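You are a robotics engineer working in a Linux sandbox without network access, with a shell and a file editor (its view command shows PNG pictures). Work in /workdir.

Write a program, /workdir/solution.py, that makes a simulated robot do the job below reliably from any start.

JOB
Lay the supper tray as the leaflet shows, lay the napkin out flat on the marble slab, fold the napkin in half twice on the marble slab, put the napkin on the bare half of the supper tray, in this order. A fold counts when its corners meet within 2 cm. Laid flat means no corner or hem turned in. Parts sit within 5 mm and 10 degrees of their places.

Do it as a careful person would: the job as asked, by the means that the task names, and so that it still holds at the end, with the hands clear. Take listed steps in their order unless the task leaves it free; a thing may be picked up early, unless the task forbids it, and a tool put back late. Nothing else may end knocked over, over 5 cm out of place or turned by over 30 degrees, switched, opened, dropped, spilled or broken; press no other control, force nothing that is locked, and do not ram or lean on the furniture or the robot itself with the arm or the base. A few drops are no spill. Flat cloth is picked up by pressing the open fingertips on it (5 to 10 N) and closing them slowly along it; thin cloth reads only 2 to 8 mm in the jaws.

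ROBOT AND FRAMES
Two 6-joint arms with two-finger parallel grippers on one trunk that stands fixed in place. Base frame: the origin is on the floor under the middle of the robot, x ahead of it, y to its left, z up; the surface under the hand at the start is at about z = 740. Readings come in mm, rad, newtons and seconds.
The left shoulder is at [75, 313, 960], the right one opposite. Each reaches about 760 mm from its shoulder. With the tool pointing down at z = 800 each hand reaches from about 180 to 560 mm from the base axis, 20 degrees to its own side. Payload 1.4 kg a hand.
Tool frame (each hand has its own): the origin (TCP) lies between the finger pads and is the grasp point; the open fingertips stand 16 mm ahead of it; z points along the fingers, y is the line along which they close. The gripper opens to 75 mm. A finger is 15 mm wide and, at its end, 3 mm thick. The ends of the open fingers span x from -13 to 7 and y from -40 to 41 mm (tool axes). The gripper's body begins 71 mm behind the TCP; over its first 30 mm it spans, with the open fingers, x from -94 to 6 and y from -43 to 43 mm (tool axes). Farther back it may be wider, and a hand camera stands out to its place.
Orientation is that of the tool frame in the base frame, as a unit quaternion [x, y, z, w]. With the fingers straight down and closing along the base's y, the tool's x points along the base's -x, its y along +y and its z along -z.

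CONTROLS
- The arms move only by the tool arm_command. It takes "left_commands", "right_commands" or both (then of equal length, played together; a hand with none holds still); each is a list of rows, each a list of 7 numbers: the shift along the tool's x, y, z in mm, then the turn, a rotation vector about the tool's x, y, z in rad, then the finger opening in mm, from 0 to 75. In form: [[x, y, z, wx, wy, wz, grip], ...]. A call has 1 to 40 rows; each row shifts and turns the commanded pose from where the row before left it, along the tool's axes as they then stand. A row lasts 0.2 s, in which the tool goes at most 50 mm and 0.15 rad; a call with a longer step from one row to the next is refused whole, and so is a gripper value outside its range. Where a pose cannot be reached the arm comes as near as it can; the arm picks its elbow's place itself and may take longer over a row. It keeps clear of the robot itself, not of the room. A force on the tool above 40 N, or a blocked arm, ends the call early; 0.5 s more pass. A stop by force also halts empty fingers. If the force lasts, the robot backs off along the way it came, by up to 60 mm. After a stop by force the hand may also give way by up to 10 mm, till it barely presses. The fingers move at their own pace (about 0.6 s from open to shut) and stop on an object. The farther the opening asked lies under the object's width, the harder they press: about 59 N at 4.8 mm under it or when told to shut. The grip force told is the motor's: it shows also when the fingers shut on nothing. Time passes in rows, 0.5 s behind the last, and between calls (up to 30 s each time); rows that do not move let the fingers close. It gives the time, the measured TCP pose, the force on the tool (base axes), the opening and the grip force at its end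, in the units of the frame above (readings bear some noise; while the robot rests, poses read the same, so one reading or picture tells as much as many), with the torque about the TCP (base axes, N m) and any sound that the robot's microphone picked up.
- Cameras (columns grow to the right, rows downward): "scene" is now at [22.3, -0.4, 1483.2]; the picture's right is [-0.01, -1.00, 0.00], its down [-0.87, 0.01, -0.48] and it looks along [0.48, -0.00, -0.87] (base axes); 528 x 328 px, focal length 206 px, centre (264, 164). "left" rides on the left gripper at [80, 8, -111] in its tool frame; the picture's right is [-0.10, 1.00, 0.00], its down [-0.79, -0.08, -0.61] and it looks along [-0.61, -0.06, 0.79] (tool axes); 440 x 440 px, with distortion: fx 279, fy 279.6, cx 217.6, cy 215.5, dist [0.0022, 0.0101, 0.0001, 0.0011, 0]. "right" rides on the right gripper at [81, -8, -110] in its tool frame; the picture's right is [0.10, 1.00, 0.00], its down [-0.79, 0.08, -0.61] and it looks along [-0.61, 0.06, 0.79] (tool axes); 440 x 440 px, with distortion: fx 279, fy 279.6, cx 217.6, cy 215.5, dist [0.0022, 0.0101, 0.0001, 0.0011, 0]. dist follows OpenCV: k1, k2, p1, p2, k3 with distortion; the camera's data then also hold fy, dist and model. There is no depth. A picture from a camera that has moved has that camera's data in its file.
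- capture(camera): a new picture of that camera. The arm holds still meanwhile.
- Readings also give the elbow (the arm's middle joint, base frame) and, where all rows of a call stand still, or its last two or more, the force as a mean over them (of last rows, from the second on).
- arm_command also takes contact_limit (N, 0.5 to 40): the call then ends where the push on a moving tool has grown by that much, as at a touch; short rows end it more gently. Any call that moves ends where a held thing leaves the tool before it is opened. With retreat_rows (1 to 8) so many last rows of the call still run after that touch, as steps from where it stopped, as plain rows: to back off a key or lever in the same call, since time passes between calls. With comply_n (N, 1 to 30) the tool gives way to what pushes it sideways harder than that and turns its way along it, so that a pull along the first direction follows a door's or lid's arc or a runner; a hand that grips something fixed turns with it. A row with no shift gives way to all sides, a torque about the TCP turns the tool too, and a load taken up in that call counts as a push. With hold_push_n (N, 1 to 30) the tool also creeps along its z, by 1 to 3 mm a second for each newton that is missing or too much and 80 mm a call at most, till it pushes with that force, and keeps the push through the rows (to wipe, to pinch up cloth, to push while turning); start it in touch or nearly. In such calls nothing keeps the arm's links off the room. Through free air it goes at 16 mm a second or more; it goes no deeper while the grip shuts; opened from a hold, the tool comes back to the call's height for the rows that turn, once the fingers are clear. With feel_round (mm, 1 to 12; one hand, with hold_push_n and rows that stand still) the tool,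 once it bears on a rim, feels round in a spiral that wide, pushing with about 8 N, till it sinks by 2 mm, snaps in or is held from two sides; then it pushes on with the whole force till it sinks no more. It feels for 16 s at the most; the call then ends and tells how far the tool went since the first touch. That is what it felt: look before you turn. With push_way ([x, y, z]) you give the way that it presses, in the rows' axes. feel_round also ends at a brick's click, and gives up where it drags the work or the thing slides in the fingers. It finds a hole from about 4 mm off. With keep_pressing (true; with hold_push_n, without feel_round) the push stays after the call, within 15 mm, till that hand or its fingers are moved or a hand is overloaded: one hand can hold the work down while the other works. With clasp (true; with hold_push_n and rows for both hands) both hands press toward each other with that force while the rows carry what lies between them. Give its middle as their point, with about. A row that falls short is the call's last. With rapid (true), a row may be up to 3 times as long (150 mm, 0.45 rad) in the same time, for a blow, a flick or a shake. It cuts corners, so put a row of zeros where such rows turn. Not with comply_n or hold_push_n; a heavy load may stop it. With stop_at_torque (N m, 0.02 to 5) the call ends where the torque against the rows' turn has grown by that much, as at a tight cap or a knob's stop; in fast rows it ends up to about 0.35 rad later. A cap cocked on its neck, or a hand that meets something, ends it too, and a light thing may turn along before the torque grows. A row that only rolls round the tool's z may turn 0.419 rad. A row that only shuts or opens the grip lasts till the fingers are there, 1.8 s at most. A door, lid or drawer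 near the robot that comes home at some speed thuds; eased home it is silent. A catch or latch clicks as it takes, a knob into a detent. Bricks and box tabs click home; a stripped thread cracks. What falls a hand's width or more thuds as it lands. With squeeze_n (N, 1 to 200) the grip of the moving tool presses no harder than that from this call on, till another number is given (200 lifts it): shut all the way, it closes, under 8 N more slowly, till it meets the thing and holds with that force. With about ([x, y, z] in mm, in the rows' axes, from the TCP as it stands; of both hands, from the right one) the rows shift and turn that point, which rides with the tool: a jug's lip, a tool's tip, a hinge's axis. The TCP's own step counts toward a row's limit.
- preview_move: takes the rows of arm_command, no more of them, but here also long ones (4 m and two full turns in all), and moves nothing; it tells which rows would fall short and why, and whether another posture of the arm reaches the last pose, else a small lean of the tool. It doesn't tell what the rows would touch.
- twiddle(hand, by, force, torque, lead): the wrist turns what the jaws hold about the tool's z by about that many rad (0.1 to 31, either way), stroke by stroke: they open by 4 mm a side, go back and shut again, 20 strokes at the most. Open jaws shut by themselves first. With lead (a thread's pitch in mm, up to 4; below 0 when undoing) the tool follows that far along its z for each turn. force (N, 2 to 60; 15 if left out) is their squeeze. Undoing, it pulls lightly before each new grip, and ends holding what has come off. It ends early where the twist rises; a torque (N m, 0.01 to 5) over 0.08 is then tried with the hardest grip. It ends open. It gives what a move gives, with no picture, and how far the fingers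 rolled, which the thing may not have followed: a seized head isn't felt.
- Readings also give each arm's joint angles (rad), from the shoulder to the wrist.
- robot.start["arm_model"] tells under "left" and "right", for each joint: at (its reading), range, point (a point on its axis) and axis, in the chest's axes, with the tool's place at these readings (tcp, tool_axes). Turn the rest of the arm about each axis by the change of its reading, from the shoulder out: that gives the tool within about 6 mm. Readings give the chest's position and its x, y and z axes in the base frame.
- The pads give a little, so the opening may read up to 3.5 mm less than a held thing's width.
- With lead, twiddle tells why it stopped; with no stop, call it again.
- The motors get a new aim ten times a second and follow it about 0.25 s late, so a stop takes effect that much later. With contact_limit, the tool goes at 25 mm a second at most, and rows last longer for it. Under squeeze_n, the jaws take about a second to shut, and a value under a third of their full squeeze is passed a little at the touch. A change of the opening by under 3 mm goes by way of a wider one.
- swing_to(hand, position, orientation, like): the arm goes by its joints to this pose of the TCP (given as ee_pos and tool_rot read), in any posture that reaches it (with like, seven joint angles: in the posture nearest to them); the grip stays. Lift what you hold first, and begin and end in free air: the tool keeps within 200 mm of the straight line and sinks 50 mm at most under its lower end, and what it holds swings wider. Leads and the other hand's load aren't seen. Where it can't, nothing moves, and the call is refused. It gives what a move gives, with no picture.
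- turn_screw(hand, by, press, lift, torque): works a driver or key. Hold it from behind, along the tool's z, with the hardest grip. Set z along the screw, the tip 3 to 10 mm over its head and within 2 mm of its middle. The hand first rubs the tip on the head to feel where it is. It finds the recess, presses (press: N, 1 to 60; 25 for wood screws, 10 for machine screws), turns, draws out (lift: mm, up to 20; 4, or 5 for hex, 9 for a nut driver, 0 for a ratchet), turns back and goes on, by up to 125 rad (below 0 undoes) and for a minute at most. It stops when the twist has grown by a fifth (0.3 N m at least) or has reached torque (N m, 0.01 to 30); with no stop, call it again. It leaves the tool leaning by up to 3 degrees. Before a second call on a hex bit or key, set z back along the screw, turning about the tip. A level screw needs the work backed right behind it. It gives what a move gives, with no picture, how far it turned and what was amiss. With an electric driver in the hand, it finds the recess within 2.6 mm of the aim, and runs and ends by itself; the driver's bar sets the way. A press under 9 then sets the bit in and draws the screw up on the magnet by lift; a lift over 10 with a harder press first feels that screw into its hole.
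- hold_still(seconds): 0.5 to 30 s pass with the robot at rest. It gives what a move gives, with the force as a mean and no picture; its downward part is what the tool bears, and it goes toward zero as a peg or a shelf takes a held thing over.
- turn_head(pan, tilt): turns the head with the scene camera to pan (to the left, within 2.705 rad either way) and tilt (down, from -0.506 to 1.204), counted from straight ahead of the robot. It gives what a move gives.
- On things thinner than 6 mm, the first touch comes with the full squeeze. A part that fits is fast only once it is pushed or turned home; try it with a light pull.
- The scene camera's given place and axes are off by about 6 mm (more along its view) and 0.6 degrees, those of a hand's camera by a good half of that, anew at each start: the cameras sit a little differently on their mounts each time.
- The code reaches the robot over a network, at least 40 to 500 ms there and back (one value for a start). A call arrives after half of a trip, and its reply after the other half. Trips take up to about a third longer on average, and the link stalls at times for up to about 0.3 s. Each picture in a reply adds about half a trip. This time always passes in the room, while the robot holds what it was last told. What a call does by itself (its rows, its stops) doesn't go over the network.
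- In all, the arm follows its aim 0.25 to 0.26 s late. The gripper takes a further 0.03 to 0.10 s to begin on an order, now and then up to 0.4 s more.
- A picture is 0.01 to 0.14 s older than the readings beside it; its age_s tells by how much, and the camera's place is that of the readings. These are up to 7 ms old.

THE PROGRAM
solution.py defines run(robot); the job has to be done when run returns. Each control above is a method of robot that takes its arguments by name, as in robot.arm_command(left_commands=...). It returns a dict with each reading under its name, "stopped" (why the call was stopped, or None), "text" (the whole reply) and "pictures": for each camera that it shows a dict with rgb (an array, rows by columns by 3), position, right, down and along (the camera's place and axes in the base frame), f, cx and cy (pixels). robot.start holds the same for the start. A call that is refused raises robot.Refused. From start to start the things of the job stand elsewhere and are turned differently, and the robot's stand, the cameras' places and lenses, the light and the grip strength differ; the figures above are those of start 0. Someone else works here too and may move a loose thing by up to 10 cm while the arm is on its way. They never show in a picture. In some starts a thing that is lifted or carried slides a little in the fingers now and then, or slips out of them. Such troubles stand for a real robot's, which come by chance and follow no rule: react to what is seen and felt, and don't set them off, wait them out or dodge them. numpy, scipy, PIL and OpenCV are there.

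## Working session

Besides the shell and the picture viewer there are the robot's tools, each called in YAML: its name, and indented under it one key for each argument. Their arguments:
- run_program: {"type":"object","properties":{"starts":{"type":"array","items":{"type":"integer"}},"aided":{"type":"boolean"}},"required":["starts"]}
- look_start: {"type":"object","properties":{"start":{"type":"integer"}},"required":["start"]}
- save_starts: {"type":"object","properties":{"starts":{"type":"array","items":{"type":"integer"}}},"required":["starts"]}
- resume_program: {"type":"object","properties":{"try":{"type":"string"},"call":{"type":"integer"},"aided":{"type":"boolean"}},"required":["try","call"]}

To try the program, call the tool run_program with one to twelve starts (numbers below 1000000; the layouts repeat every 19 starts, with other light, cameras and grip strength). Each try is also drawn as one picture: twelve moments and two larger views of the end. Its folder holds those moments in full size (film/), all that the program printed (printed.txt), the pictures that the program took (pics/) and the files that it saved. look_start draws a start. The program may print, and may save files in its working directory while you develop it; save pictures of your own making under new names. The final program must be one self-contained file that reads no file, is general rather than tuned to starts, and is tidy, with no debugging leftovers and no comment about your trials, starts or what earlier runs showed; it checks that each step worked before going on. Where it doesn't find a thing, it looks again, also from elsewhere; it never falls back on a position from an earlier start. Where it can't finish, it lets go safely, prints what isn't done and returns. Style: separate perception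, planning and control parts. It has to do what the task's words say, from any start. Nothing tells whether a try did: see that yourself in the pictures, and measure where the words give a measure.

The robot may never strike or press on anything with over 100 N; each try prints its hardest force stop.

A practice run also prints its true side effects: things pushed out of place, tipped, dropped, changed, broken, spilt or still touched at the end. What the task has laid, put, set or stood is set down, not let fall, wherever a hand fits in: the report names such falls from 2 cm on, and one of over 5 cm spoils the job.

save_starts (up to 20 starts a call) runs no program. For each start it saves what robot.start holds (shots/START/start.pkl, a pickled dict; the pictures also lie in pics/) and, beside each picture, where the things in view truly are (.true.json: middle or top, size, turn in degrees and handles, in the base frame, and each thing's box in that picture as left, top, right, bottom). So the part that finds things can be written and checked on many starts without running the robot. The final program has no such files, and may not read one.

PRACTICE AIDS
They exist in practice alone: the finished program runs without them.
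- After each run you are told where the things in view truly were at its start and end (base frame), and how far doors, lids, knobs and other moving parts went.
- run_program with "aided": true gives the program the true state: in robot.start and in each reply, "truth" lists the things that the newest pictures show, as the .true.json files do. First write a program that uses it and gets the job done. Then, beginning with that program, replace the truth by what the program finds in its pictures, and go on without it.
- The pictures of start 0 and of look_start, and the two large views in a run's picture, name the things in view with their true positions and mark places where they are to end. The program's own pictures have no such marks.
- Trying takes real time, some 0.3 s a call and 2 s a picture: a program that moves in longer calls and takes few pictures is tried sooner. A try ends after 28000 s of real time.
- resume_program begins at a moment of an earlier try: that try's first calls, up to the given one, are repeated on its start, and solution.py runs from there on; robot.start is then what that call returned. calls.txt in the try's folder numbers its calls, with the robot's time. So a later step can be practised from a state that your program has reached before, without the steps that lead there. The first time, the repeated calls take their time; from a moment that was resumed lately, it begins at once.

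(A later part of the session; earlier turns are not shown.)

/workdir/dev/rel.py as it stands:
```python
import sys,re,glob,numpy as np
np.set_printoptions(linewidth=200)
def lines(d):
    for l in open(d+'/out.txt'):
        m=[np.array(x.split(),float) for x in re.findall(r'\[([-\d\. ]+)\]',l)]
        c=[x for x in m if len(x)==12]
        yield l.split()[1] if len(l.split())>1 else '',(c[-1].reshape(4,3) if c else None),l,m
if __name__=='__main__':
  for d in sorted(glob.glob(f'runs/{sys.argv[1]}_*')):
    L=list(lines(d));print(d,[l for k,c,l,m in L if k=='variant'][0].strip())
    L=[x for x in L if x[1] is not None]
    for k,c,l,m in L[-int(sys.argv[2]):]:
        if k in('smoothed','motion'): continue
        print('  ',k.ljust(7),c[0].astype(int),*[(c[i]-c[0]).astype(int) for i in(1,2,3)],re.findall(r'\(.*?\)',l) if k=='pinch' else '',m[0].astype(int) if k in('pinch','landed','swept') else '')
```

```bash
cd /workdir/dev; cat p6_control.py p7_hands.py; cat x_base.py devlog.py
```

```text
# ======================================================================================
# Control: one arm
# ======================================================================================

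class Arm:
    """Moves one arm along paths of motor angles, making up for the joints' friction."""

    STIFFNESS = np.array([80.0, 80, 80, 12, 10, 10])    # N m per rad

    def __init__(self, robot, side):
        self.robot, self.side, self.model = robot, side, ArmModel(robot.start, side)
        self.wear = np.ones(6)      # this arm's friction as a share of the usual one
        self.q, self.lag, self.sense = self.model.kin.at, np.zeros(6), np.zeros(6)
        self.commanded, self.grip, self.load, self.weight = None, 75.0, None, 0.0
        self.read(robot.start)
        self.aim = self.q

    def read(self, reply, path=()):
        for q in [*path, np.array(reply[f"{self.side}_joint angles"])[JOINTS]]:
            self.lag, self.q = np.clip(self.lag + q - self.q, -ArmModel.BACKLASH, ArmModel.BACKLASH), q
        self.opening = reply[f"{self.side}_opening"]
        self.force = np.array(reply.get(f"{self.side}_mean force", reply[f"{self.side}_wrist_force"]))
        self.stopped = reply.get("stopped")

    def pose(self):
        return self.model.pose(self.q - self.lag)

    def tips(self):
        """Where the fingertips are meant to be."""
        place, axes = self.model.pose(self.aim)
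        return place + axes @ TIPS

    def holds(self):
        return self.grip == 0 and self.opening > 0.95

    def miss(self):
        return self.pose()[0] - self.model.pose(self.aim)[0]

    def axes(self):
        return self.model.pose(self.aim)[1]

    def line(self, offset, step):
        place, axes = self.model.pose(self.aim)
        return straight_path(self.model, self.aim, [(place + offset, axes)], step)

    def trailing(self, q):
        """How far each joint trails its command by friction, and how far it sags; both grow with the reach."""
        place, axes, points, joint_axes = self.model.kin.chain(q)
        links = np.diff([*points[1:4], place + axes @ [-35, 0, -110]], axis=0)
        levers = np.r_[1, links @ way(self.model.kin.bearing(points[3])) / 300]
        friction = [0.45, levers @ [0.78, 1.06, 0.46, 0.77], levers @ [0.44, 0, 0.76, 0.4], 1.24, 1.17, 0.98]
        sag = np.radians([0, levers @ [0.3, 0.2, -0.16, -0.42], 0.2, 0, 0, 0])
        sag += np.cross(joint_axes, (place - points) / 1000) @ (-self.weight * UP) / self.STIFFNESS
        return self.wear * np.radians(np.maximum(friction, 0.4)), sag

    def pressing(self, path, force):
        """Commands under which the fingertips slide along a path and press down with that force."""
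        commands, moved = [], np.zeros(6)
        for before, q in zip([path[0], *path], path):
            place, axes, points, joint_axes = self.model.chain(q)
            bend = np.cross(joint_axes, (place + axes @ TIPS - points) / 1000) @ (-force * UP) / self.STIFFNESS
            friction, moved = self.trailing(q)[0], np.clip(moved + (q - before) / 0.006, -2, 2)
            sense = np.clip(np.clip(2 * bend / friction, -1, 1) * [0, 1, 1, 1, 1, 0] + moved, -1, 1)
            commands.append(q + bend + 0.75 * sense * friction)
        return commands

    def look(self):
        picture = self.robot.capture(camera=self.side)["pictures"][self.side]
        return View(picture, self.model, self.q - self.lag, self.opening)

    def sync(self):
        """Sets the commanded pose, which is unknown at the start and after a stop, to the measured one."""
        kin = self.model.kin
        self.aim = np.clip(self.q, kin.low, kin.high)
        place, axes = self.commanded = kin.pose(self.aim)
        try:
            self.read(self.robot.swing_to(hand=self.side, position=place.tolist(),
                                          orientation=Rotation.from_matrix(axes).as_quat().tolist(),
                                          like=np.insert(self.aim, 2, 0.0).tolist()))
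            return True
        except self.robot.Refused:
            return False

    def rows(self, commands, grips):
        rows = []
        for q, grip in zip(commands, grips):
            (start, start_axes), (end, end_axes) = self.commanded, self.model.kin.pose(q)
            spin = turn_vector(start_axes.T @ end_axes)
            count = int(max(np.linalg.norm(end - start) / 49, np.linalg.norm(spin) / 0.147)) + 1
            for step in range(count):
                shift = (start_axes @ turn(spin * step / count)).T @ (end - start) / count
                rows.append([*shift.tolist(), *(spin / count).tolist(), float(grip)])
            self.commanded = end, end_axes
        return rows

    def leading(self, path):
        """Commands for a path: each joint's command leads by its friction, and rests at the end."""
        commands, self.sense = [], np.zeros(6)
        for before, q in zip([self.q - self.lag, *path], path):
            self.sense = np.clip(self.sense + (q - before) / 0.003, -1, 1)
            friction, sag = self.trailing(q)
            commands.append(q - sag + self.sense * (0.92 * friction + ArmModel.BACKLASH))
        return commands + [commands[-1], path[-1] - sag]

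    def learn(self):
        """After a move through free air: what the joints fell short by tells of their friction."""
        short = self.sense * (self.aim - self.q + self.lag) / self.trailing(self.q)[0] - 0.08 * np.abs(self.sense)
        self.wear = np.clip(self.wear + 0.06 * np.clip(short, -0.3, 0.3), 0.6, 1.5)

    def send(self, commands, grips=None, **options):
        return drive({self: commands}, grips, lead=False, **options)

    def set_grip(self, openings):
        """Moves the fingers through these openings while the arm stands still."""
        self.grip = float(openings[-1])
        self.read(self.robot.arm_command(**{f"{self.side}_commands": [[0.0] * 6 + [float(o)] for o in openings]}))
        if self.stopped:
            self.commanded, self.aim = None, self.q

    def follow(self, path, grips=None, **options):
        return drive({self: path}, grips, **options)

    def settle(self, tolerance=1.2, tries=4):
        """Nudges the joints until the hand is at its aim."""
        self.nudge(lambda q: self.aim if norm(self.miss()) > tolerance else None, tries)

    def steer(self, point, goal):
        """Nudges the wrist alone until a point, given in the tool's axes, is right above the goal."""
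        def wanted(q):
            place, axes, points, joint_axes = self.model.chain(q)
            place = place + axes @ point
            turns = np.linalg.solve(np.cross(joint_axes, place - points)[3:5, :2].T, (goal - place)[:2])
            return q + np.r_[0, 0, 0, np.clip(turns, -0.04, 0.04), 0] if norm((goal - place)[:2]) > 0.7 else None

        self.nudge(wanted, 5)
        self.aim = self.q - self.lag

    def nudge(self, wanted, tries):
        """Gives the joints short pushes toward wanted(q), harder ones where they stick, until that is None."""
        lead, (friction, sag), aim = np.full(6, 0.85), self.trailing(self.aim), self.aim
        for _ in range(tries):
            before, goal = self.q, wanted(self.q - self.lag)
            if goal is None:
                break
            miss = goal - self.q + self.lag
            side = np.sign(miss) * (np.abs(miss) > [0.0012, 0.0012, 0.0015, 0.0015, 0.002, 0.008])
            self.send([goal - sag + side * (lead * friction + ArmModel.BACKLASH)] * 2 + [goal - sag])
            self.aim, left = aim, (goal - self.q + self.lag) * side
            lead = np.clip(lead + np.where(np.abs(self.q - before) < 0.0012, 0.17 * np.abs(side), left / friction), 0.3, 2)


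def drive(paths, grips=None, lead=True, **options):
    """Plays equally long paths on one arm or both; tells whether they ran to their end."""
    rows, known = {}, {}
    for arm, path in paths.items():
        known[arm] = arm.commanded is not None or arm.sync()
        commands = np.clip(arm.leading(path) if lead else path, arm.model.kin.low, arm.model.kin.high)
        openings = np.atleast_1d(arm.grip if grips is None else grips)
        rows[arm] = arm.rows(commands, np.pad(openings, (0, len(commands) - len(openings)), "edge"))
        arm.grip, arm.aim = float(openings[-1]), path[-1]
    length = max(map(len, rows.values()))
    for arm in rows:
        rows[arm] += [[0.0] * 6 + [arm.grip]] * (length - len(rows[arm]))
    done = True
    for first in range(0, length, 40):
        reply = arm.robot.arm_command(**{f"{a.side}_commands": rows[a][first:first + 40] for a in rows}, **options)
        for arm, path in paths.items():
            arm.read(reply, path[:-1] if lead else ())
            if reply["stopped"] or "hand out of reach" in reply["text"]:
                arm.aim, known[arm], done = arm.q, False, False
        if not done:
            break
    for arm in paths:
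        if not known[arm]:
            arm.commanded = None
    return done


# ======================================================================================
# Control: both arms among the things on the table
# ======================================================================================

class Hands:
    """Both arms; they keep clear of each other and of the solids."""

    LOW_THINGS = Box([400, 0, TABLE_Z], [900, 1500, 40])    # a hand that travels stays above this

    def __init__(self, robot):
        self.robot = robot
        self.both = self.left, self.right = [Arm(robot, "left"), Arm(robot, "right")]
        self.solids = []

    def other(self, arm):
        return self.right if arm is self.left else self.left

    def obstacles(self, arms):
        return [*self.solids, *[arm_solid(a.model, a.q, a.opening) for a in self.both if a not in arms]]

    def room(self, arm, opening, alone=False):
        solids = [self.LOW_THINGS, *self.obstacles(self.both if alone else [arm])]
        return lambda q: arm_clearance(arm.model, q, opening, solids, arm.load)

    def travel(self, arm, q, grip=None, step=40, make_way=True):
        """Goes to motor angles through free air; the other arm makes way if it must."""
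        opening = max(arm.opening, grip or 0)
        for _ in range(3):
            try:
                path = free_path(arm.model, arm.aim, q, self.room(arm, opening), step)
            except Trouble:
                if not make_way:
                    raise
                self.park(self.other(arm))
                path = free_path(arm.model, arm.aim, q, self.room(arm, opening), step)
            if arm.follow(path, grip):
                return arm.learn()
            if arm.stopped:
                break
        raise Trouble("an arm was stopped on its way")

    def polar(self, arm, bearing, radius, z, roll=0, tilt=0):
        """Motor angles for a pose given from the arm's own base, in degrees."""
        bearing, roll, tilt = np.radians([bearing, roll, tilt])
        q, _ = arm.model.solve(at_height(arm.model.kin.base + radius * way(bearing), z), tool_axes(bearing + roll, tilt))
        return np.clip(q, arm.model.kin.low, arm.model.kin.high)

    def park(self, arm):
        q = self.polar(arm, 45 if arm is self.left else -20, 280, 975)
        if np.abs(q - arm.aim).max() > 0.02:
            self.travel(arm, q, make_way=False)

    def withdraw(self):
        """Opens both hands and takes them away from the work."""
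        for arm in self.both:
            with suppress(Trouble, self.robot.Refused):
                arm.set_grip([min(arm.opening + 20, 75)] * 3)
                self.park(arm)

    def look_at(self, arm, points, distance, grip=None, most=3, make_way=True):
        """Pictures that together show the points."""
        unseen, views = np.ones(len(points), bool), []
        opening = arm.opening if grip is None else grip
        example = View(self.robot.start["pictures"][arm.side], arm.model, arm.q, opening)
        while unseen.any() and len(views) < most:
            q, sees = plan_view(example, arm.aim, points, unseen, distance, self.room(arm, opening, alone=make_way))
            if not len(q) or not sees[0, unseen].any():
                break
            self.travel(arm, q[0], grip, make_way=make_way)
            views.append(arm.look())
            unseen &= ~sees[0]
        if not views:
            raise Trouble("a place can't be looked at")
        return views

    def nearer_first(self, point):
        return sorted(self.both, key=lambda arm: norm((point - arm.model.kin.base)[:2]))

    def look_over(self, low, high):
        """Pictures of the table within these bounds, each part by the nearer arm."""
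        points, views = Grid(low, high, 50).points().reshape(-1, 3), []
        for arm, side in zip(self.both, (points[:, 1] >= 0, points[:, 1] < 0)):
            if side.any():
                self.park(self.other(arm))
                views += self.look_at(arm, points[side], 380, 0, 7)
        return views

    def look_closely(self, point, screens):
        """Two pictures of a point from different sides."""
        views = []
        for arm in self.nearer_first(point):
            self.park(self.other(arm))
            while len(views) < 2:
                q = plan_close_view(arm.model, arm.aim, point, views, screens, self.room(arm, 75))
                if not len(q):
                    break
                self.travel(arm, q[0], 75)
                views.append(arm.look())
            if views:
                return views
        raise Trouble("a place can't be looked at")

    @staticmethod
    def move_straight(arm, pose, step):
        if not arm.follow(straight_path(arm.model, arm.aim, [pose], step)):
            raise Trouble("a hand was stopped")

    def shift(self, arms, offset, step):
        if not drive({arm: arm.line(offset, step) for arm in arms}):
            raise Trouble("a hand was stopped")

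    def carry(self, arms, stations, step, grips=None):
        """Takes the fingertips through stations: a point and wanted axes for each hand."""
        paths = plan_carry([a.model for a in arms], [a.aim for a in arms], stations, self.obstacles(arms), step)
        if not drive(dict(zip(arms, paths)), grips):
            raise Trouble("the napkin slipped, or a hand was stopped")

    def glide(self, arms, offsets, step, grips=None):
        tips, axes = np.array([arm.tips() for arm in arms]), [arm.axes() for arm in arms]
        self.carry(arms, [list(zip(tips + offset, axes)) for offset in offsets], step, grips)

    def plan_touches(self, arms, wishes, track, weight=3.0):
        return plan_touches([arm.model for arm in arms], wishes, track, self.obstacles(self.both), weight)

    def rub(self, arms, plan, force):
        """Presses the fingertips down and takes them along a planned track; tells whether they got to its end."""
        stops, openings = plan
        grips = np.linspace(openings[0], openings[-1], int((np.ptp(openings) or 40) / 4) + 2)
        self.travel(arms[0], stops[0][0], grips[0])
        if len(arms) == 2:
            try:
                self.travel(arms[1], stops[1][0], grips[0], make_way=False)
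            except Trouble:
                self.travel(arms[1], stops[1][0], grips[0])
                self.travel(arms[0], stops[0][0], grips[0], make_way=False)
        if not drive({arm: np.linspace(q[0], q[1], 4)[1:] for arm, q in zip(arms, stops)}):
            raise Trouble("a hand was stopped")
        commands = {}
        for arm, q in zip(arms, stops):
            arm.settle(1.5, 2)
            down = arm.leading(np.linspace(q[1], q[2], 4)[1:])[:-2]
            along = arm.pressing(resample(q[2:], np.abs(openings - openings[0]) + np.arange(len(openings)) / 99, len(grips)), force)
            commands[arm] = down + [(down[-1] + along[0]) / 2] + along[:1] * 2 + along + along[-1:] * 3 + [q[-1]]
        return drive(commands, np.r_[[grips[0]] * 6, grips], lead=False)

    def pinch(self, arms, plan, force=8.0):
        """Gives where the fingertips hold the cloth, and their axes."""
        if not self.rub(arms, plan, force):
            raise Trouble("a hand was stopped")
        self.shift(arms, 12 * UP, 6)
        if not all(arm.holds() for arm in arms):
            raise Trouble("the fingers closed on nothing")
        return at_height([arm.tips() for arm in arms], TABLE_Z), [arm.axes() for arm in arms]

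    def let_go(self, arms, ahead, height=9.0, length=40.0, pull=0.0):
        """Pulls on, opens and sweeps the held hem forward with the hind finger, so that it falls flat."""
        held = [(at_height(arm.tips(), TABLE_Z + height + 13 * abs(arm.axes()[2, 1])), arm.axes()) for arm in arms]
        for distances, grips in (([15], [0] * int(pull / 4) + [7, 14, 20, 26]), ([26, length], 26)):
            for arm in arms:
                arm.settle(2.5, 2)
            self.carry(arms, [[(point + (pull + d) * ahead, axes) for point, axes in held] for d in distances], 4, grips)
        self.glide(arms, [25 * UP, 60 * UP - 25 * ahead], 12)

    def let_slip(self, arms, ahead):
        """Opens while the hind finger stays where it is, and rises so that the held hem is tipped forward."""
        plog('landed', tp(arms), [np.round(a.axes()[:, 2][:2] * 100).astype(int).tolist() + [yaw_of(a)] for a in arms])  #D
        lean = np.abs([arm.axes()[2, 1:2] for arm in arms])
        self.glide(arms, [18 * ahead + 15 * lean * UP], 3, [6, 12, 18, 24, 30])
        plog('opened')  #D
        clear = 20 * lean ** 3 * ahead
        self.glide(arms, [clear + 4 * ahead + 14 * (1 - lean ** 3) * UP, clear + 16 * ahead + 30 * UP, clear + 55 * UP], 8)
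        plog('risen')  #D

    def smooth(self, arms, wishes, track=STROKE, force=5.0):
        """One fingertip pins the cloth while the other strokes away from it and lays over what stands up."""
        self.rub(arms, self.plan_touches(arms, [(*wish, None) for wish in wishes], track, 6), force)
        self.glide(arms, [20 * UP, 55 * UP - 20 * wishes[0][1]], 12, max(track[-1, 3], 11))

def P(*a):
    print(DEV.calls(),*a,file=open('out.txt','a'))
def begin(robot,resume=None):
    truth()
    if robot.start['time_s']<1:
        H=Hands(robot);H.table,H.views=survey(H);return H
    import pickle
    now=robot.start;Lg=pickle.load(open(f'/workdir/runs/{resume}/log.pkl','rb'));robot.start=Lg[0][2];H=Hands(robot)
    for p in robot.start['pictures'].values(): p['rgb']=cv2.imdecode(p['rgb'],1)
    for a in H.both:
        a.read(now);a.aim=a.q;a.grip=a.opening if a.opening>4 else 0.
        a.model.errors=[kw for n,kw,r in Lg if n=='note:models'][-1][a.side]['errors']
    for l in Lg[:40]: TR.update({t['name']:t for t in l[2].get('truth') or [] if t['name'] not in TR})
    return H
TR={}
def truth():
    TR.update({t['name']:t for t in DEV.truth or []});return TR
def ticket():
    import os
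    for n in range(99):
        try: os.mkdir(f'/workdir/tmp/lock{n}');return n
        except FileExistsError: pass
def nap(): return truth().get('napkin',dict(own_corners=[[0,0,740]]*4,lies_open=0,top_z=0))
def cors(): return np.array(nap()['own_corners'])
def plog(*t): P(*t,cors().ravel().astype(int)-[0,0,740]*4,nap()['lies_open'],nap()['top_z'])
def after(cls,name,f):
    old=getattr(cls,name)
    def new(s,*a,**k):
        r=old(s,*a,**k);f(s,r,*a);return r
    new.__name__=name;setattr(cls,name,new)
def quiet(H):
    try:
        for a,b in((H.left,20),(H.right,0)): H.travel(a,H.polar(a,b,430,1250,0,120))
    except Exception as e: P('quiet',e)
def yaw_of(x): return int(np.degrees(wrap(heading(x.axes()[:,1])-np.pi/2)))
def tp(arms): return np.array([a.tips()+a.miss()-[0,0,740] for a in arms]).ravel().round().astype(int)
def before(cls,name,f):
    old=getattr(cls,name)
    def new(s,*a,**k):
        f(s,*a);return old(s,*a,**k)
    new.__name__=name;setattr(cls,name,new)
after(Hands,'pinch',lambda s,r,arms,*a:plog('pinch',[(float(x.opening),yaw_of(x),int(np.degrees(np.arcsin(-x.pose()[1][2,0])))) for x in arms],tp(arms)))
def looked(s,r,*a):
    DEV.note('napkin',count=len(s.views),slab=a[0] if a and a[0] is not None else s.middle);plog('LOOK',round(r.area/288**2,2),r.sides().astype(int),r.weave.count,np.round(r.dents()).ravel().astype(int) if r.weave.is_whole() else '');r.true=cors()
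after(NapkinWork,'look',looked)
before(Hands,'let_go',lambda s,arms,*a:plog('landed',tp(arms),[yaw_of(a) for a in arms],np.round([a.miss() for a in arms]).ravel()))
before(Hands,'glide',lambda s,arms,o,*a:plog('swept',tp(arms)) if np.ravel(o[0])[2]==25 else 0)
after(Hands,'smooth',lambda s,r,*a:plog('smoothed'))
def watched(N,motions,goals,arms):
    o=[]
    for g,(R,t) in zip(goals,motions):
        k=norm(N.true-g).argmin();o+=list((R@N.true[k]+t-cors()[k])[:2])
    plog('watch',np.round(o).astype(int),tp(arms))
NM=dict(cup='pudding cup',bottle='cream bottle',shaker='cinnamon shaker',spoon='pudding spoon')
def tc(item):
    t=truth()[NM[item.name]];return np.array(t['centre'])+(0 if item.stands else 28.5*way(np.radians(t['yaw'])))
def ie(item,pose): return f"err {pose[0]-tc(item)} tilt {np.degrees(np.arccos(pose[1][2,2])):.0f}/{truth()[NM[item.name]]['tilt']}"
def ts(item):
    t=truth()['supper tray'];return (tc(item)-t['centre'])@about(UP,np.radians(t['yaw']+90))+[0,0,12]-item.seat
def se(item,target): return f"seen {item.pose[0]-target[0]} true {ts(item)}"

def side(H,c):
    try:
        q=plan_close_view(H.left.model,H.left.aim,c,[],[],H.room(H.left,75));H.travel(H.left,q[0],75);H.left.look()
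    except Exception as e: P('side',e)
def setup(robot,resume=None):
    H=begin(robot,resume)
    if not hasattr(H,'table'):
        T=truth();t=np.array(T['supper tray']['centre']);tb=H.table=Table.__new__(Table);B=Box
        tb.tray=B(t,[170,115,11]);tb.slab=B(t+[15,330,-12],[200,200,0]);tb.board=B(at_height(T['serving board']['centre'],745),[135,80,5],about(UP,np.radians(T['serving board']['yaw']+90)));tb.leaflet=B(t+[350,330,120],[148,210,1],about([0,1,0],-1.1));tb.wall=B(t+[0,1125,0],[2000,200,2000]);tb.unknown=B(t-[0,830,0],[600,500,160])
    items=make_items();tray=Tray(H.table.tray,items)
    H.solids=[i.solid(tray.seat(i)) for i in items]+tray.solids()+H.table.solids()
    return H,NapkinWork(H,H.table,tray)
after(NapkinWork,'lay_flat',lambda *a:P('STAGE flat'))
def finish(H,W):
    for it in W.items*bool(TR): P('END',it.name,ts(it),truth()[NM[it.name]]['tilt'],truth()[NM[it.name]]['yaw'])
    if TR: quiet(H)


# ---- development wrapper
import pickle as _pk, time as _tm, traceback as _tb
class _Logged:
    def __init__(s, robot):
        s._r = robot; s.log = []; s.Refused = robot.Refused
        s.start = robot.start; s._add('start', {}, robot.start); s.truth = robot.start.get('truth')
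    def _add(s, name, kw, r):
        d = dict(r); d.pop('text', None) if not r.get('stopped') and 'out of reach' not in r.get('text','') else None
        d['pictures'] = {c: dict(p, rgb=cv2.imencode('.png', np.ascontiguousarray(p['rgb']))[1]) for c, p in r.get('pictures', {}).items()}
        s.log.append((name, kw, d))
        if r.get('truth'): s.truth = r['truth']
    def note(s, name, **kw):
        s.log.append(('note:' + name, kw, {}))
    def calls(s):
        return sum(1 for l in s.log if not l[0].startswith('note') and l[0] != 'start')
    def __getattr__(s, name):
        def call(**kw):
            r = getattr(s._r, name)(**kw); s._add(name, kw, r); return r
        return call
_run = run
def run(robot):
    np.set_printoptions(precision=1, suppress=True, linewidth=170)
    w = _Logged(robot); t = _tm.time(); globals()['DEV'] = w
    try: _run(w)
    except Exception as e: print('CRASH', repr(e)[:100]); print(_tb.format_exc(), file=open('out.txt', 'a'))
    finally:
        _pk.dump(w.log, open('log.pkl', 'wb')); print('real time', round(_tm.time() - t), 'cpu', round(_tm.process_time()), 'MB', __import__('resource').getrusage(0).ru_maxrss // 1000)
```

```bash
cd /workdir; cat dev/st.py; python3 dev/st.py 056; cat dev/t_mi.py | head -40; ls runs | tail -12; cat runs/056_start744/printed.txt | head -20
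```

```text
import sys,re,glob,numpy as np;sys.path.insert(0,'/workdir/dev')
from rel import lines
f=lambda v:'('+','.join(str(int(x)) for x in v)+')'
R=[]
for d in glob.glob(f'runs/{sys.argv[1]}_*'):
    L=list(lines(d));v=([int(l.split()[-1]) for k,c,l,m in L if k=='variant']+[0])[0];o=f'v{v} {d[14:]}:';flat=False
    for k,c,l,m in L:
        if c is not None: C=c
        if k=='LOOK' and not flat: o+=' '+l.split()[-2]
        if k=='TROUBLE': o+=' !'+l.split('TROUBLE')[1].strip()[:28]
        if k=='pinch' and flat: o+=' p'+'/'.join(re.findall(r'\((.*?),',l))
        if k=='STAGE':
            s=l.split()[2]
            if s=='flat':
                flat=True;m_=C.mean(0);a=np.arctan2(*(C-m_)[:,1::-1].T)%(2*np.pi);I=np.argsort(a);o+=' z'+f(C[I,2])+'\n    '
                continue
            c=C[I]
            if s=='fold1': o+=f' F1 {f(c[1]-c[0])}{f(c[2]-c[3])}'
            else: o+=f' {s} '+''.join(f(c[i,:2]-c[0,:2]) for i in(1,2,3))+f'={np.linalg.norm(c[:,None]-c,axis=2).max():.0f}'
    R.append((v,o))
for v,o in sorted(R): print(o)
v0 748: 0.32 0.39 0.95 0.96 0.96 z(2,12,1,19)
     p1.6/1.8 F1 (0,2,4)(-9,13,6) p2.3 fold2 (-1,2)(-15,4)(-13,-8)=21 ironed (0,2)(-6,6)(-7,5)=9 corner (0,2)(-6,7)(-5,5)=9 p1.8 tray (-1,2)(-4,4)(-3,1)=6
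v1 744: 0.32 0.43 0.85 0.96 z(6,17,1,19)
     p1.8/1.8 F1 (-6,8,0)(3,1,4) p2.3 fold2 (-6,7)(-13,30)(-8,3)=33 ironed (-6,6)(-13,30)(-3,3)=33 ironed (-6,6)(-13,30)(-2,5)=33 ironed (-7,6)(-14,30)(-2,6)=33 p2.1 tray (-8,2)(-22,18)(-1,-1)=28
v2 729: 0.32 0.4 0.96 0.95 0.96 z(1,13,6,16)
     p1.6/1.9 F1 (-2,0,2)(-70,-3,-1) p1.9/2.2 F1 (20,-8,0)(4,-28,8) p2.2 fold2 (20,-10)(-15,38)(4,-11)=59 ironed (20,-11)(-13,37)(5,-12)=58 ironed (20,-11)(-13,37)(6,-13)=58 ironed (20,-11)(-12,37)(7,-12)=58 p1.9 tray (18,-10)(-20,31)(15,-1)=58
v3 767: 0.32 0.42 0.74 0.79 0.81 0.75
v4 781: 0.32 0.45 0.77 0.87 0.95 z(11,15,10,19)
     p1.9/1.9 F1 (5,-8,-2)(-1,6,1) p3.8 fold2 (4,-8)(-12,-3)(-10,-5)=24 ironed (4,-8)(-10,6)(-3,-1)=21 corner (4,-8)(-10,6)(-4,-1)=21 p1.9 tray (4,-5)(-13,-1)(-4,-12)=21
v5 749: 0.32 0.47 !the fingers closed on nothin 0.49 0.87 0.97 z(5,17,4,11)
     !the fingers closed on nothin p1.8/1.8 F1 (-1,-1,1)(-1,-2,0) p2.4 fold2 (-1,2)(3,-22)(-15,-21)=37 ironed (-2,2)(7,4)(11,-2)=14 corner (-2,2)(7,4)(13,0)=15 p2.4 tray (-2,4)(8,-1)(9,-3)=13
v6 743: 0.32 0.46 0.88 0.97 0.98 z(6,12,1,6)
     p1.7/1.7 F1 (-2,4,1)(-3,-1,5) p3.1 fold2 (-1,3)(-8,6)(-8,-7)=19 ironed (-1,3)(-5,9)(-4,-5)=14 corner (-2,3)(-5,10)(-4,-5)=16 p2.4 tray (-3,3)(-6,4)(-3,-14)=18
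v7 762: 0.32 0.38 0.93 0.97 z(18,15,1,15)
     p1.4/1.6 F1 (2,1,1)(1,3,11) p9.5/2.2 F1 (-8,5,0)(2,6,7) p2.9 fold2 (-8,5)(-10,33)(-13,15)=34 ironed (-9,5)(-6,34)(-3,25)=35 corner (-8,5)(-5,34)(-4,28)=34 p2.0 tray (-10,3)(-8,27)(-6,20)=31
v8 730: 0.32 0.44 0.85 0.93 0.95 z(3,15,1,17)
     !the fingers closed on nothin p1.7/1.7 F1 (1,2,1)(2,2,1) p2.8 fold2 (0,3)(-14,7)(-30,-33)=58 ironed (1,2)(-12,8)(-13,10)=17 corner (1,2)(-11,8)(-12,11)=17 p2.5 tray (0,2)(-13,5)(-16,2)=17
v9 763: 0.32 0.4 0.95 0.97 0.98 z(5,13,1,12)
     p1.7/1.4 F1 (2,-2,0)(-6,-2,3) p2.3 fold2 (3,-2)(10,9)(21,-24)=35 ironed (4,-3)(17,7)(24,-23)=33 corner (4,-3)(18,8)(27,-17)=32 even (5,-3)(23,6)(36,-15)=39 even (4,-5)(25,5)(38,-16)=41 even (3,-5)(25,3)(34,-17)=38 p2.2 tray (6,-3)(26,3)(36,-12)=38
import sys,glob,re,numpy as np
sys.path.insert(0,'/workdir/dev')
from rel import lines
f=lambda v:'('+','.join(str(int(x)) for x in v)+')'
for n in sys.argv[1:]:
  A=[];B=[]
  for d in sorted(glob.glob(f'/workdir/runs/{n}_*')):
    I=None;o='';ov=[]
    for k,c,l,m in lines(d):
        if c is not None: C=c
        if k=='STAGE' and 'flat' in l and I is None: I=np.argsort(np.arctan2(*(C-C.mean(0))[:,1::-1].T)%(2*np.pi))
        if k=='pinch': o='';ov=[]
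        if k=='over': ov.append(f'{m[0][0]:.0f}~{m[1][0]:.0f},{m[0][1]:.0f}~{m[1][1]:.0f}'+('?' if m[3].min()<25 else ''))
        if k=='blind': ov.append('blind')
        if k=='miss': o+=' ['+' '.join(ov)+']';ov=[]
        if k=='STAGE' and o and 'fold1' in l: c=C[I];A.append(d[23:]+o+' -> '+f((c[1]-c[0])[:2])+f((c[2]-c[3])[:2]));o=''
        if k=='STAGE' and o and 'ironed' in l: c=C[I];e=c[2:].mean(0)-c[:2].mean(0);B.append(d[23:]+o+' -> '+f([e[1],-e[0]])+' C-D'+f(c[2]-c[3]));o=''
  print(*A,'',*B,sep='\n')
055_start724
055_start725
056_start729
056_start730
056_start743
056_start744
056_start748
056_start749
056_start762
056_start763
056_start767
056_start781
real time 1503 cpu 75 MB 537
```

```bash
cd /workdir; cat > dev/t_cd.py <<'E'
import sys,glob,re,numpy as np
sys.path.insert(0,'/workdir/dev')
from rel import lines
f=lambda v:'('+','.join(str(int(x)) for x in v)+')'
for n in sys.argv[1:]:
  for d in sorted(glob.glob(f'/workdir/runs/{n}_*')):
    I=None;o=None
    for k,c,l,m in lines(d):
        if c is not None: C=c
        if k=='STAGE' and 'flat' in l and I is None: I=np.argsort(np.arctan2(*(C-C.mean(0))[:,1::-1].T)%(2*np.pi))
        if k=='STAGE' and 'fold1' in l: c=C[I];o=d[23:]+' F1'+f(c[2]-c[3])+f'z{c[3,2]:.0f}'
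        if o and k in('pinch','landed','risen'): c=C[I];o+=' '+k[0]+(re.findall(r'\((.*?),',l)[0] if k=='pinch' else '')+f(c[2]-c[3])+f'z{c[3,2]:.0f}'
        if o and k=='STAGE' and 'ironed' in l: c=C[I];o+=' I'+f(c[2]-c[3])+f'z{c[3,2]:.0f}';print(o);o=None
E
python3 dev/t_cd.py 053 054 055 056; python3 dev/t_mi.py 055 056
```

```text
515 F1(-12,11,2)z14 p7.0(-4,11,15)z12 l(-4,11,15)z12 p3.1(-5,12,15)z16 l(-8,17,-3)z43 r(-11,21,-15)z17 I(-15,15,-5)z6
516 F1(-2,2,8)z4 p2.2(20,-16,19)z16 l(25,31,-7)z45 r(4,15,-9)z22 I(-2,7,-9)z16
520 F1(5,5,0)z10 p3.0(8,2,7)z25 l(7,11,-1)z45 r(2,15,-9)z16 I(0,3,-4)z5
534 F1(28,21,-6)z15 p2.3(19,10,-6)z14 l(22,2,-11)z27 r(21,-3,-6)z7 I(20,-6,-4)z5
539 F1(19,3,8)z4 p2.3(28,1,3)z20 l(36,15,1)z58 r(21,15,-8)z18 I(16,17,-7)z10
540 F1(19,5,-2)z4 p4.1(19,-12,-6)z19 l(24,-4,1)z36 r(23,2,2)z11 I(20,0,-3)z7
558 F1(3,5,8)z8 p3.9(4,-2,14)z20 l(7,12,5)z46 r(4,8,-11)z12 I(3,4,-8)z9
577 F1(14,2,-4)z8 p7.5(22,-3,3)z18 l(22,-3,3)z18 p2.6(22,4,12)z15 l(24,12,3)z55 r(11,19,-6)z18 I(1,15,-8)z13
596 F1(23,6,9)z7 p9.6(21,25,19)z22 l(21,25,19)z22 p3.4(21,17,14)z25 l(13,26,-13)z40 r(17,14,-9)z11 I(10,6,-6)z7
610 F1(-4,-2,2)z8 p2.3(0,2,13)z24 l(1,10,21)z24 r(-2,9,9)z14 I(-11,13,1)z5
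611 F1(8,-7,5)z11 p2.9(1,-7,-3)z27 l(5,-2,10)z48 r(7,24,-1)z10 I(2,20,-3)z4
615 F1(17,6,1)z4 p4.0(19,-1,2)z21 l(19,2,1)z44 r(10,4,4)z11 I(6,7,2)z6
616 F1(4,2,0)z8 p4.3(14,7,16)z9 l(22,22,-4)z53 r(-4,55,-1)z19 I(-2,1,0)z1
629 F1(13,12,7)z8 p2.9(23,6,7)z20 l(22,11,-1)z53 r(19,1,-6)z9 I(14,-2,-3)z4
634 F1(6,-7,7)z9 p7.5(7,-10,7)z18 l(7,-10,7)z18 p2.0(10,2,0)z17 l(13,-2,-2)z48 r(-4,20,6)z14 I(-2,21,2)z13
635 F1(5,-3,2)z4 p2.4(2,8,29)z13 l(2,22,12)z35 r(5,34,2)z6 I(3,29,4)z5
653 F1(3,1,6)z7 p2.4(12,0,13)z18 l(18,10,5)z52 r(8,4,1)z12 I(0,9,-1)z9
654 F1(-26,-13,-2)z10 p2.9(-18,-3,-1)z15 l(-18,-1,5)z30 r(-28,10,23)z7 I(-38,23,8)z1
672 F1(14,3,7)z5 p8.2(12,-18,3)z24 l(12,-18,3)z24 p3.6(19,-7,-6)z33 l(12,-12,6)z41 r(6,26,3)z9 I(1,16,-2)z3
673 F1(-1,-2,2)z8 p3.0(0,0,2)z11 l(-1,0,1)z50 r(-4,5,-1)z2 I(-4,1,0)z14
686 F1(5,9,11)z6 p2.8(12,16,22)z13 l(11,23,0)z33 r(12,16,-19)z20 I(13,1,-6)z7
687 F1(15,7,-8)z14 p2.1(25,-6,-15)z29 l(33,4,-31)z45 r(30,0,3)z3 I(29,-3,-2)z3
691 F1(22,20,10)z8 p6.8(43,15,8)z20 l(43,15,8)z20 p2.7(38,19,7)z20 l(28,31,-21)z46 r(15,9,-20)z23 I(6,-1,-14)z17
692 F1(19,10,5)z5 p2.3(22,1,17)z14 l(16,12,4)z30 r(17,9,-10)z12 I(16,3,-5)z7
705 F1(6,16,9)z9 p2.4(32,18,22)z15 l(27,20,21)z13 p2.4(24,27,9)z21 l(23,29,-9)z47 r(13,12,-22)z23 I(11,3,-18)z19
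706 F1(-13,25,8)z11 p2.5(11,36,30)z16 l(-9,33,-43)z51 r(26,34,-18)z24 I(6,-12,-1)z9
710 F1(8,6,10)z6 p3.8(28,4,18)z18 l(24,21,8)z38 r(18,16,-22)z26 I(8,7,-19)z20
711 F1(25,16,6)z9 p2.5(21,0,34)z10 l(34,22,6)z37 r(34,12,-22)z23 I(18,-1,-14)z15
724 F1(19,4,10)z8 p2.6(28,23,15)z18 l(16,35,-8)z41 r(14,6,-8)z9 I(5,0,-4)z5
725 F1(13,12,9)z9 p2.3(18,18,27)z32 l(27,36,9)z47 r(19,8,-5)z6 I(11,-2,-5)z6
729 F1(4,-28,8)z9 p2.2(-16,-11,31)z15 l(-19,23,29)z19 r(-19,49,0)z1 I(-18,49,0)z1
730 F1(2,2,1)z11 p2.8(12,7,0)z23 l(16,15,-7)z54 r(16,40,-29)z37 I(1,-2,-1)z4
743 F1(-3,-1,5)z6 p3.1(6,9,9)z20 l(7,18,-4)z59 r(0,13,-4)z15 I(-1,14,2)z5
744 F1(3,1,4)z9 p2.3(5,-1,7)z22 l(5,4,5)z43 r(-5,27,-8)z9 I(-10,27,-6)z7
748 F1(-9,13,6)z15 p2.3(-1,14,14)z24 l(-2,20,-2)z47 r(-2,12,-14)z15 I(1,1,-2)z3
749 F1(-1,-2,0)z7 p2.4(22,3,8)z14 l(22,10,2)z46 r(18,-1,2)z27 I(-4,6,-2)z3
762 F1(2,6,7)z9 p2.9(-7,10,40)z10 l(1,36,14)z36 r(3,18,-3)z4 I(-3,9,-3)z4
763 F1(-6,-2,3)z8 p2.3(-6,12,17)z19 l(-2,24,-4)z56 r(-11,33,-5)z6 I(-7,30,-1)z2
781 F1(-1,6,1)z9 p3.8(5,2,-1)z31 l(6,4,-7)z47 r(-2,2,5)z14 I(-7,7,4)z5

729 [10~10,-6~-4 22~29,-32~-24?] [-0~-3,-4~-1 8~15,15~10?] [-3~-5,-6~-3 2~10,25~19] -> (-2,0)(-70,-3)
730 [-4~-10,13~9 9~7,-6~0] [3~0,12~12 6~5,-8~-3] [0~-3,11~10 1~5,-10~-6] -> (1,2)(2,2)
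743 [-0~-3,3~0 6~2,-5~-6] [1~-5,2~1 7~5,-16~-16] [-1~-8,-4~-3 3~12,-15~-15] -> (-2,4)(-3,-1)
744 [-8~-12,1~-3 -5~3,4~-7] [-4~-3,1~-4 3~12,-23~-15] -> (-6,8)(3,1)
748 [12~12,-7~-9 21~24,-33~-22] [3~-1,-6~-6 8~10,22~19?] [4~2,-9~-6 3~3,20~18] -> (0,2)(-9,13)
749 [-1~-8,15~7 -3~3,4~-4] -> (-1,-1)(-1,-2)
762 [-7~-8,1~-1 4~6,22~21] [2~-7,-5~-7 9~7,-17~-24] [1~-8,-6~-7 5~1,-11~-18] -> (2,1)(1,3)
763 [-6~-13,3~0 3~7,-21~-18] [0~-3,-3~-6 6~14,-27~-19?] -> (2,-2)(-6,-2)
781 [3~0,-4~-7 10~8,-1~4?] [4~2,-9~-10 6~7,-17~-9] [2~-2,-9~-10 3~10,-18~-9] -> (5,-8)(-1,6)

729 [-22~-14,-25~-13] [-1~2,-5~-1] [-2~0,8~7] [-3~0,-3~1] -> (18,14) C-D(-18,49,0)
730 [11~17,-4~4] [2~5,-7~0] [1~5,-0~4] -> (8,13) C-D(1,-2,-1)
743 [-2~8,-12~-3] [22~10,-7~1] [-17~-7,3~1] [-1~10,-3~3] -> (0,4) C-D(-1,14,2)
744 [-12~-8,-14~-6] [10~14,8~7] [-1~5,-4~0] -> (13,5) C-D(-10,27,-6)
748 [2~3,-5~-1] [1~2,-2~4] -> (4,6) C-D(1,1,-2)
749 [15~17,3~13] [3~3,3~-6] -> (0,-10) C-D(-4,6,-2)
762 [-36~-29,-11~-3] [-17~-7,19~16] [7~0,-15~-6] [-14~-10,3~6] -> (27,0) C-D(-3,9,-3)
763 [7~13,6~-3] [-3~3,-3~-12] -> (-6,-18) C-D(-7,30,-1)
781 [-3~5,-10~0] [-3~2,-2~4] -> (6,8) C-D(-7,7,4)
```

```bash
cd /workdir; cat dev/sv.py; cat dev/t_pk6.py; cat dev/t_os.py; python3 dev/sv.py 056 ironed 110 110 2 4
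```

```text
# sv.py NNN stage[:k] half_x half_y zoom cols [starts] : overviews at a stage with true corners
from cache import *
n,st=sys.argv[1:3];hx,hy=map(int,sys.argv[3:5]);z=float(sys.argv[5]);ims=[]
for r in runs(n):
    if sys.argv[7:] and r[9:] not in sys.argv[7:]: continue
    if not os.path.exists(f'/workdir/runs/{r}/log.pkl'): continue
    A=overviews(r);fl=[o for o in A if o['stage']=='flat']
    if not fl: continue
    C=fl[0]['C'];I=np.argsort(S.heading(C-C.mean(0))%(2*np.pi));N=napkin(fl[0]);W=np.array([N.weave.place(c) for c in N.weave.corners])
    off=((W[2]-C[I[0]])+(W[0]-C[I[2]]))/2;off[2]=0
    for s in st.split(','):
        O=[o for o in A if o['stage']==s.split(':')[0]]
        if not O: continue
        o=O[int((s+':0').split(':')[1])];im=cv2.imdecode(o['rgb'],1);im=cv2.resize(top(im[260-hx:260+hx,260-hy:260+hy]),None,fx=z,fy=z,interpolation=cv2.INTER_CUBIC)
        for nm,c,col in zip('ABCD',o['C'][I],[(0,0,255),(0,160,0),(0,0,0),(255,0,255)]):
            c=c+off;e=o['eye'][0];c=e+(c-e)*(o['m'][2]+3-e[2])/(c[2]-e[2]);p=tuple(np.int32((np.array([hx,hy])-(c-o['m'])[:2])[::-1]*z).tolist());cv2.circle(im,p,2,col,-1);cv2.putText(im,nm,(p[0]+2,p[1]-2),0,.35,col)
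        cv2.putText(im,r[9:],(3,im.shape[0]-4),0,.5,(0,0,255));ims.append(im)
save(ims,int(sys.argv[6]))
from cache import *
from rel import lines
ims=[]
for r in runs(sys.argv[1]):
    V=None
    for k,c,l,m in lines('/workdir/runs/'+r):
        if k=='over': ov=m
        if k=='miss' and len(m[0])==1:
            V=V or views(r);n=int(l.split()[0]);v=V[max(j for j in V if j<=n)];tip=m[1]+[0,0,740]
            p=S.Grid(tip-[100,135,0],tip+[100,65,0]).points(749);im=cv2.resize(top(np.uint8(S.mosaic([v],p,lambda v:v.rgb)[0])),None,fx=1.3,fy=1.3)
            cv2.putText(im,f'{r[9:]} {ov[0][0]:.0f}~{ov[1][0]:.0f} {ov[0][1]:.0f}~{ov[1][1]:.0f}',(3,im.shape[0]-4),0,.5,(0,0,255),2);cv2.putText(im,f'{tip[0]:.0f} {tip[1]:.0f}',(3,14),0,.5,(0,255,255),1);ims.append(im)
save(ims,6)
from cache import *
from rel import lines
f=lambda v:''.join(f'{x:4.0f}' for x in v)
def load_case(r):
    V=views(r);e={};I=None;W=[];O=overviews(r);out=[]
    fl=[o for o in O if o['stage']=='flat']
    if not fl: return out
    fl=napkin(fl[0]).weave
    for k,c,l,m in lines('/workdir/runs/'+r):
        if c is not None: C=c
        n=int(l.split()[0])
        if k=='STAGE' and 'flat' in l and I is None: I=np.argsort(S.heading(C-C.mean(0))%(2*np.pi))
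        if k=='pinch': W=[];pc=n;tip=m[0]
        if k in('watch','peek'): W.append(n)
        if k=='STAGE' and l.split()[2] not in e and l.split()[2] in('fold1','ironed'):
            st=l.split()[2];e[st]=c=C[I];N=napkin([o for o in O if o['call']<pc][-1])
            if st=='fold1':
                K=np.array([N.weave.place(x) for x in N.weave.corners]);ah=S.unit(K[1]+K[2]-K[0]-K[3]);drag=np.clip((tip[0]+tip[3])/2-215,0,65)+18;vs=[[V[w-1],V[w]] for w in W]
            else: K=N.frame();ah=S.unit(K[3]+K[2]-K[0]-K[1]);drag=9;vs=[[V[w]] for w in W]
            M=[N.motion(vs[0],ah,np.eye(3),-drag*ah,min(7.5+drag/2.4,40))]*2
            for v in vs[:2]: M=[N.motion([x],ah,*m) for x,m in zip(v,M)]
            if st=='fold1':
                for h,(a,b) in enumerate(((1,0),(2,3))): out.append((r,'LR'[h],N,(vs[1][h],M[h][0]@K[2-h]+M[h][1],M[h][0]@ah,1-2*h,fl.margins(3-3*h)),(c[a]-c[b])[:2]))
            else:
                d=c[2:].mean(0)-c[:2].mean(0);out.append((r,'2',N,(vs[2][0],M[0][0]@K[2]+M[0][1],M[0][0]@ah,-1,fl.margins(1)[::-1]),np.array([d[1],-d[0]])))
    return out
R=[]
for r in runs(*sys.argv[1:]):
    if not os.path.exists(f'/workdir/runs/{r}/log.pkl'): continue
    try: cases=load_case(r)
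    except IndexError: continue
    for r,k,N,a,t in cases:
        o=N.overshoot(*a)
        R.append((k,t[0],f'{r[:3]} {r[9:]} {k} true{f(t)} '+('none' if o is None else f'pred{f(o)} res{f(t-o)} | rough{f(N.debug[2])} fine-rough{f(N.debug[3])} turns{f(N.debug[1])} {N.debug[0].round(2)}')))
for x in sorted(R): print(x[2])
```

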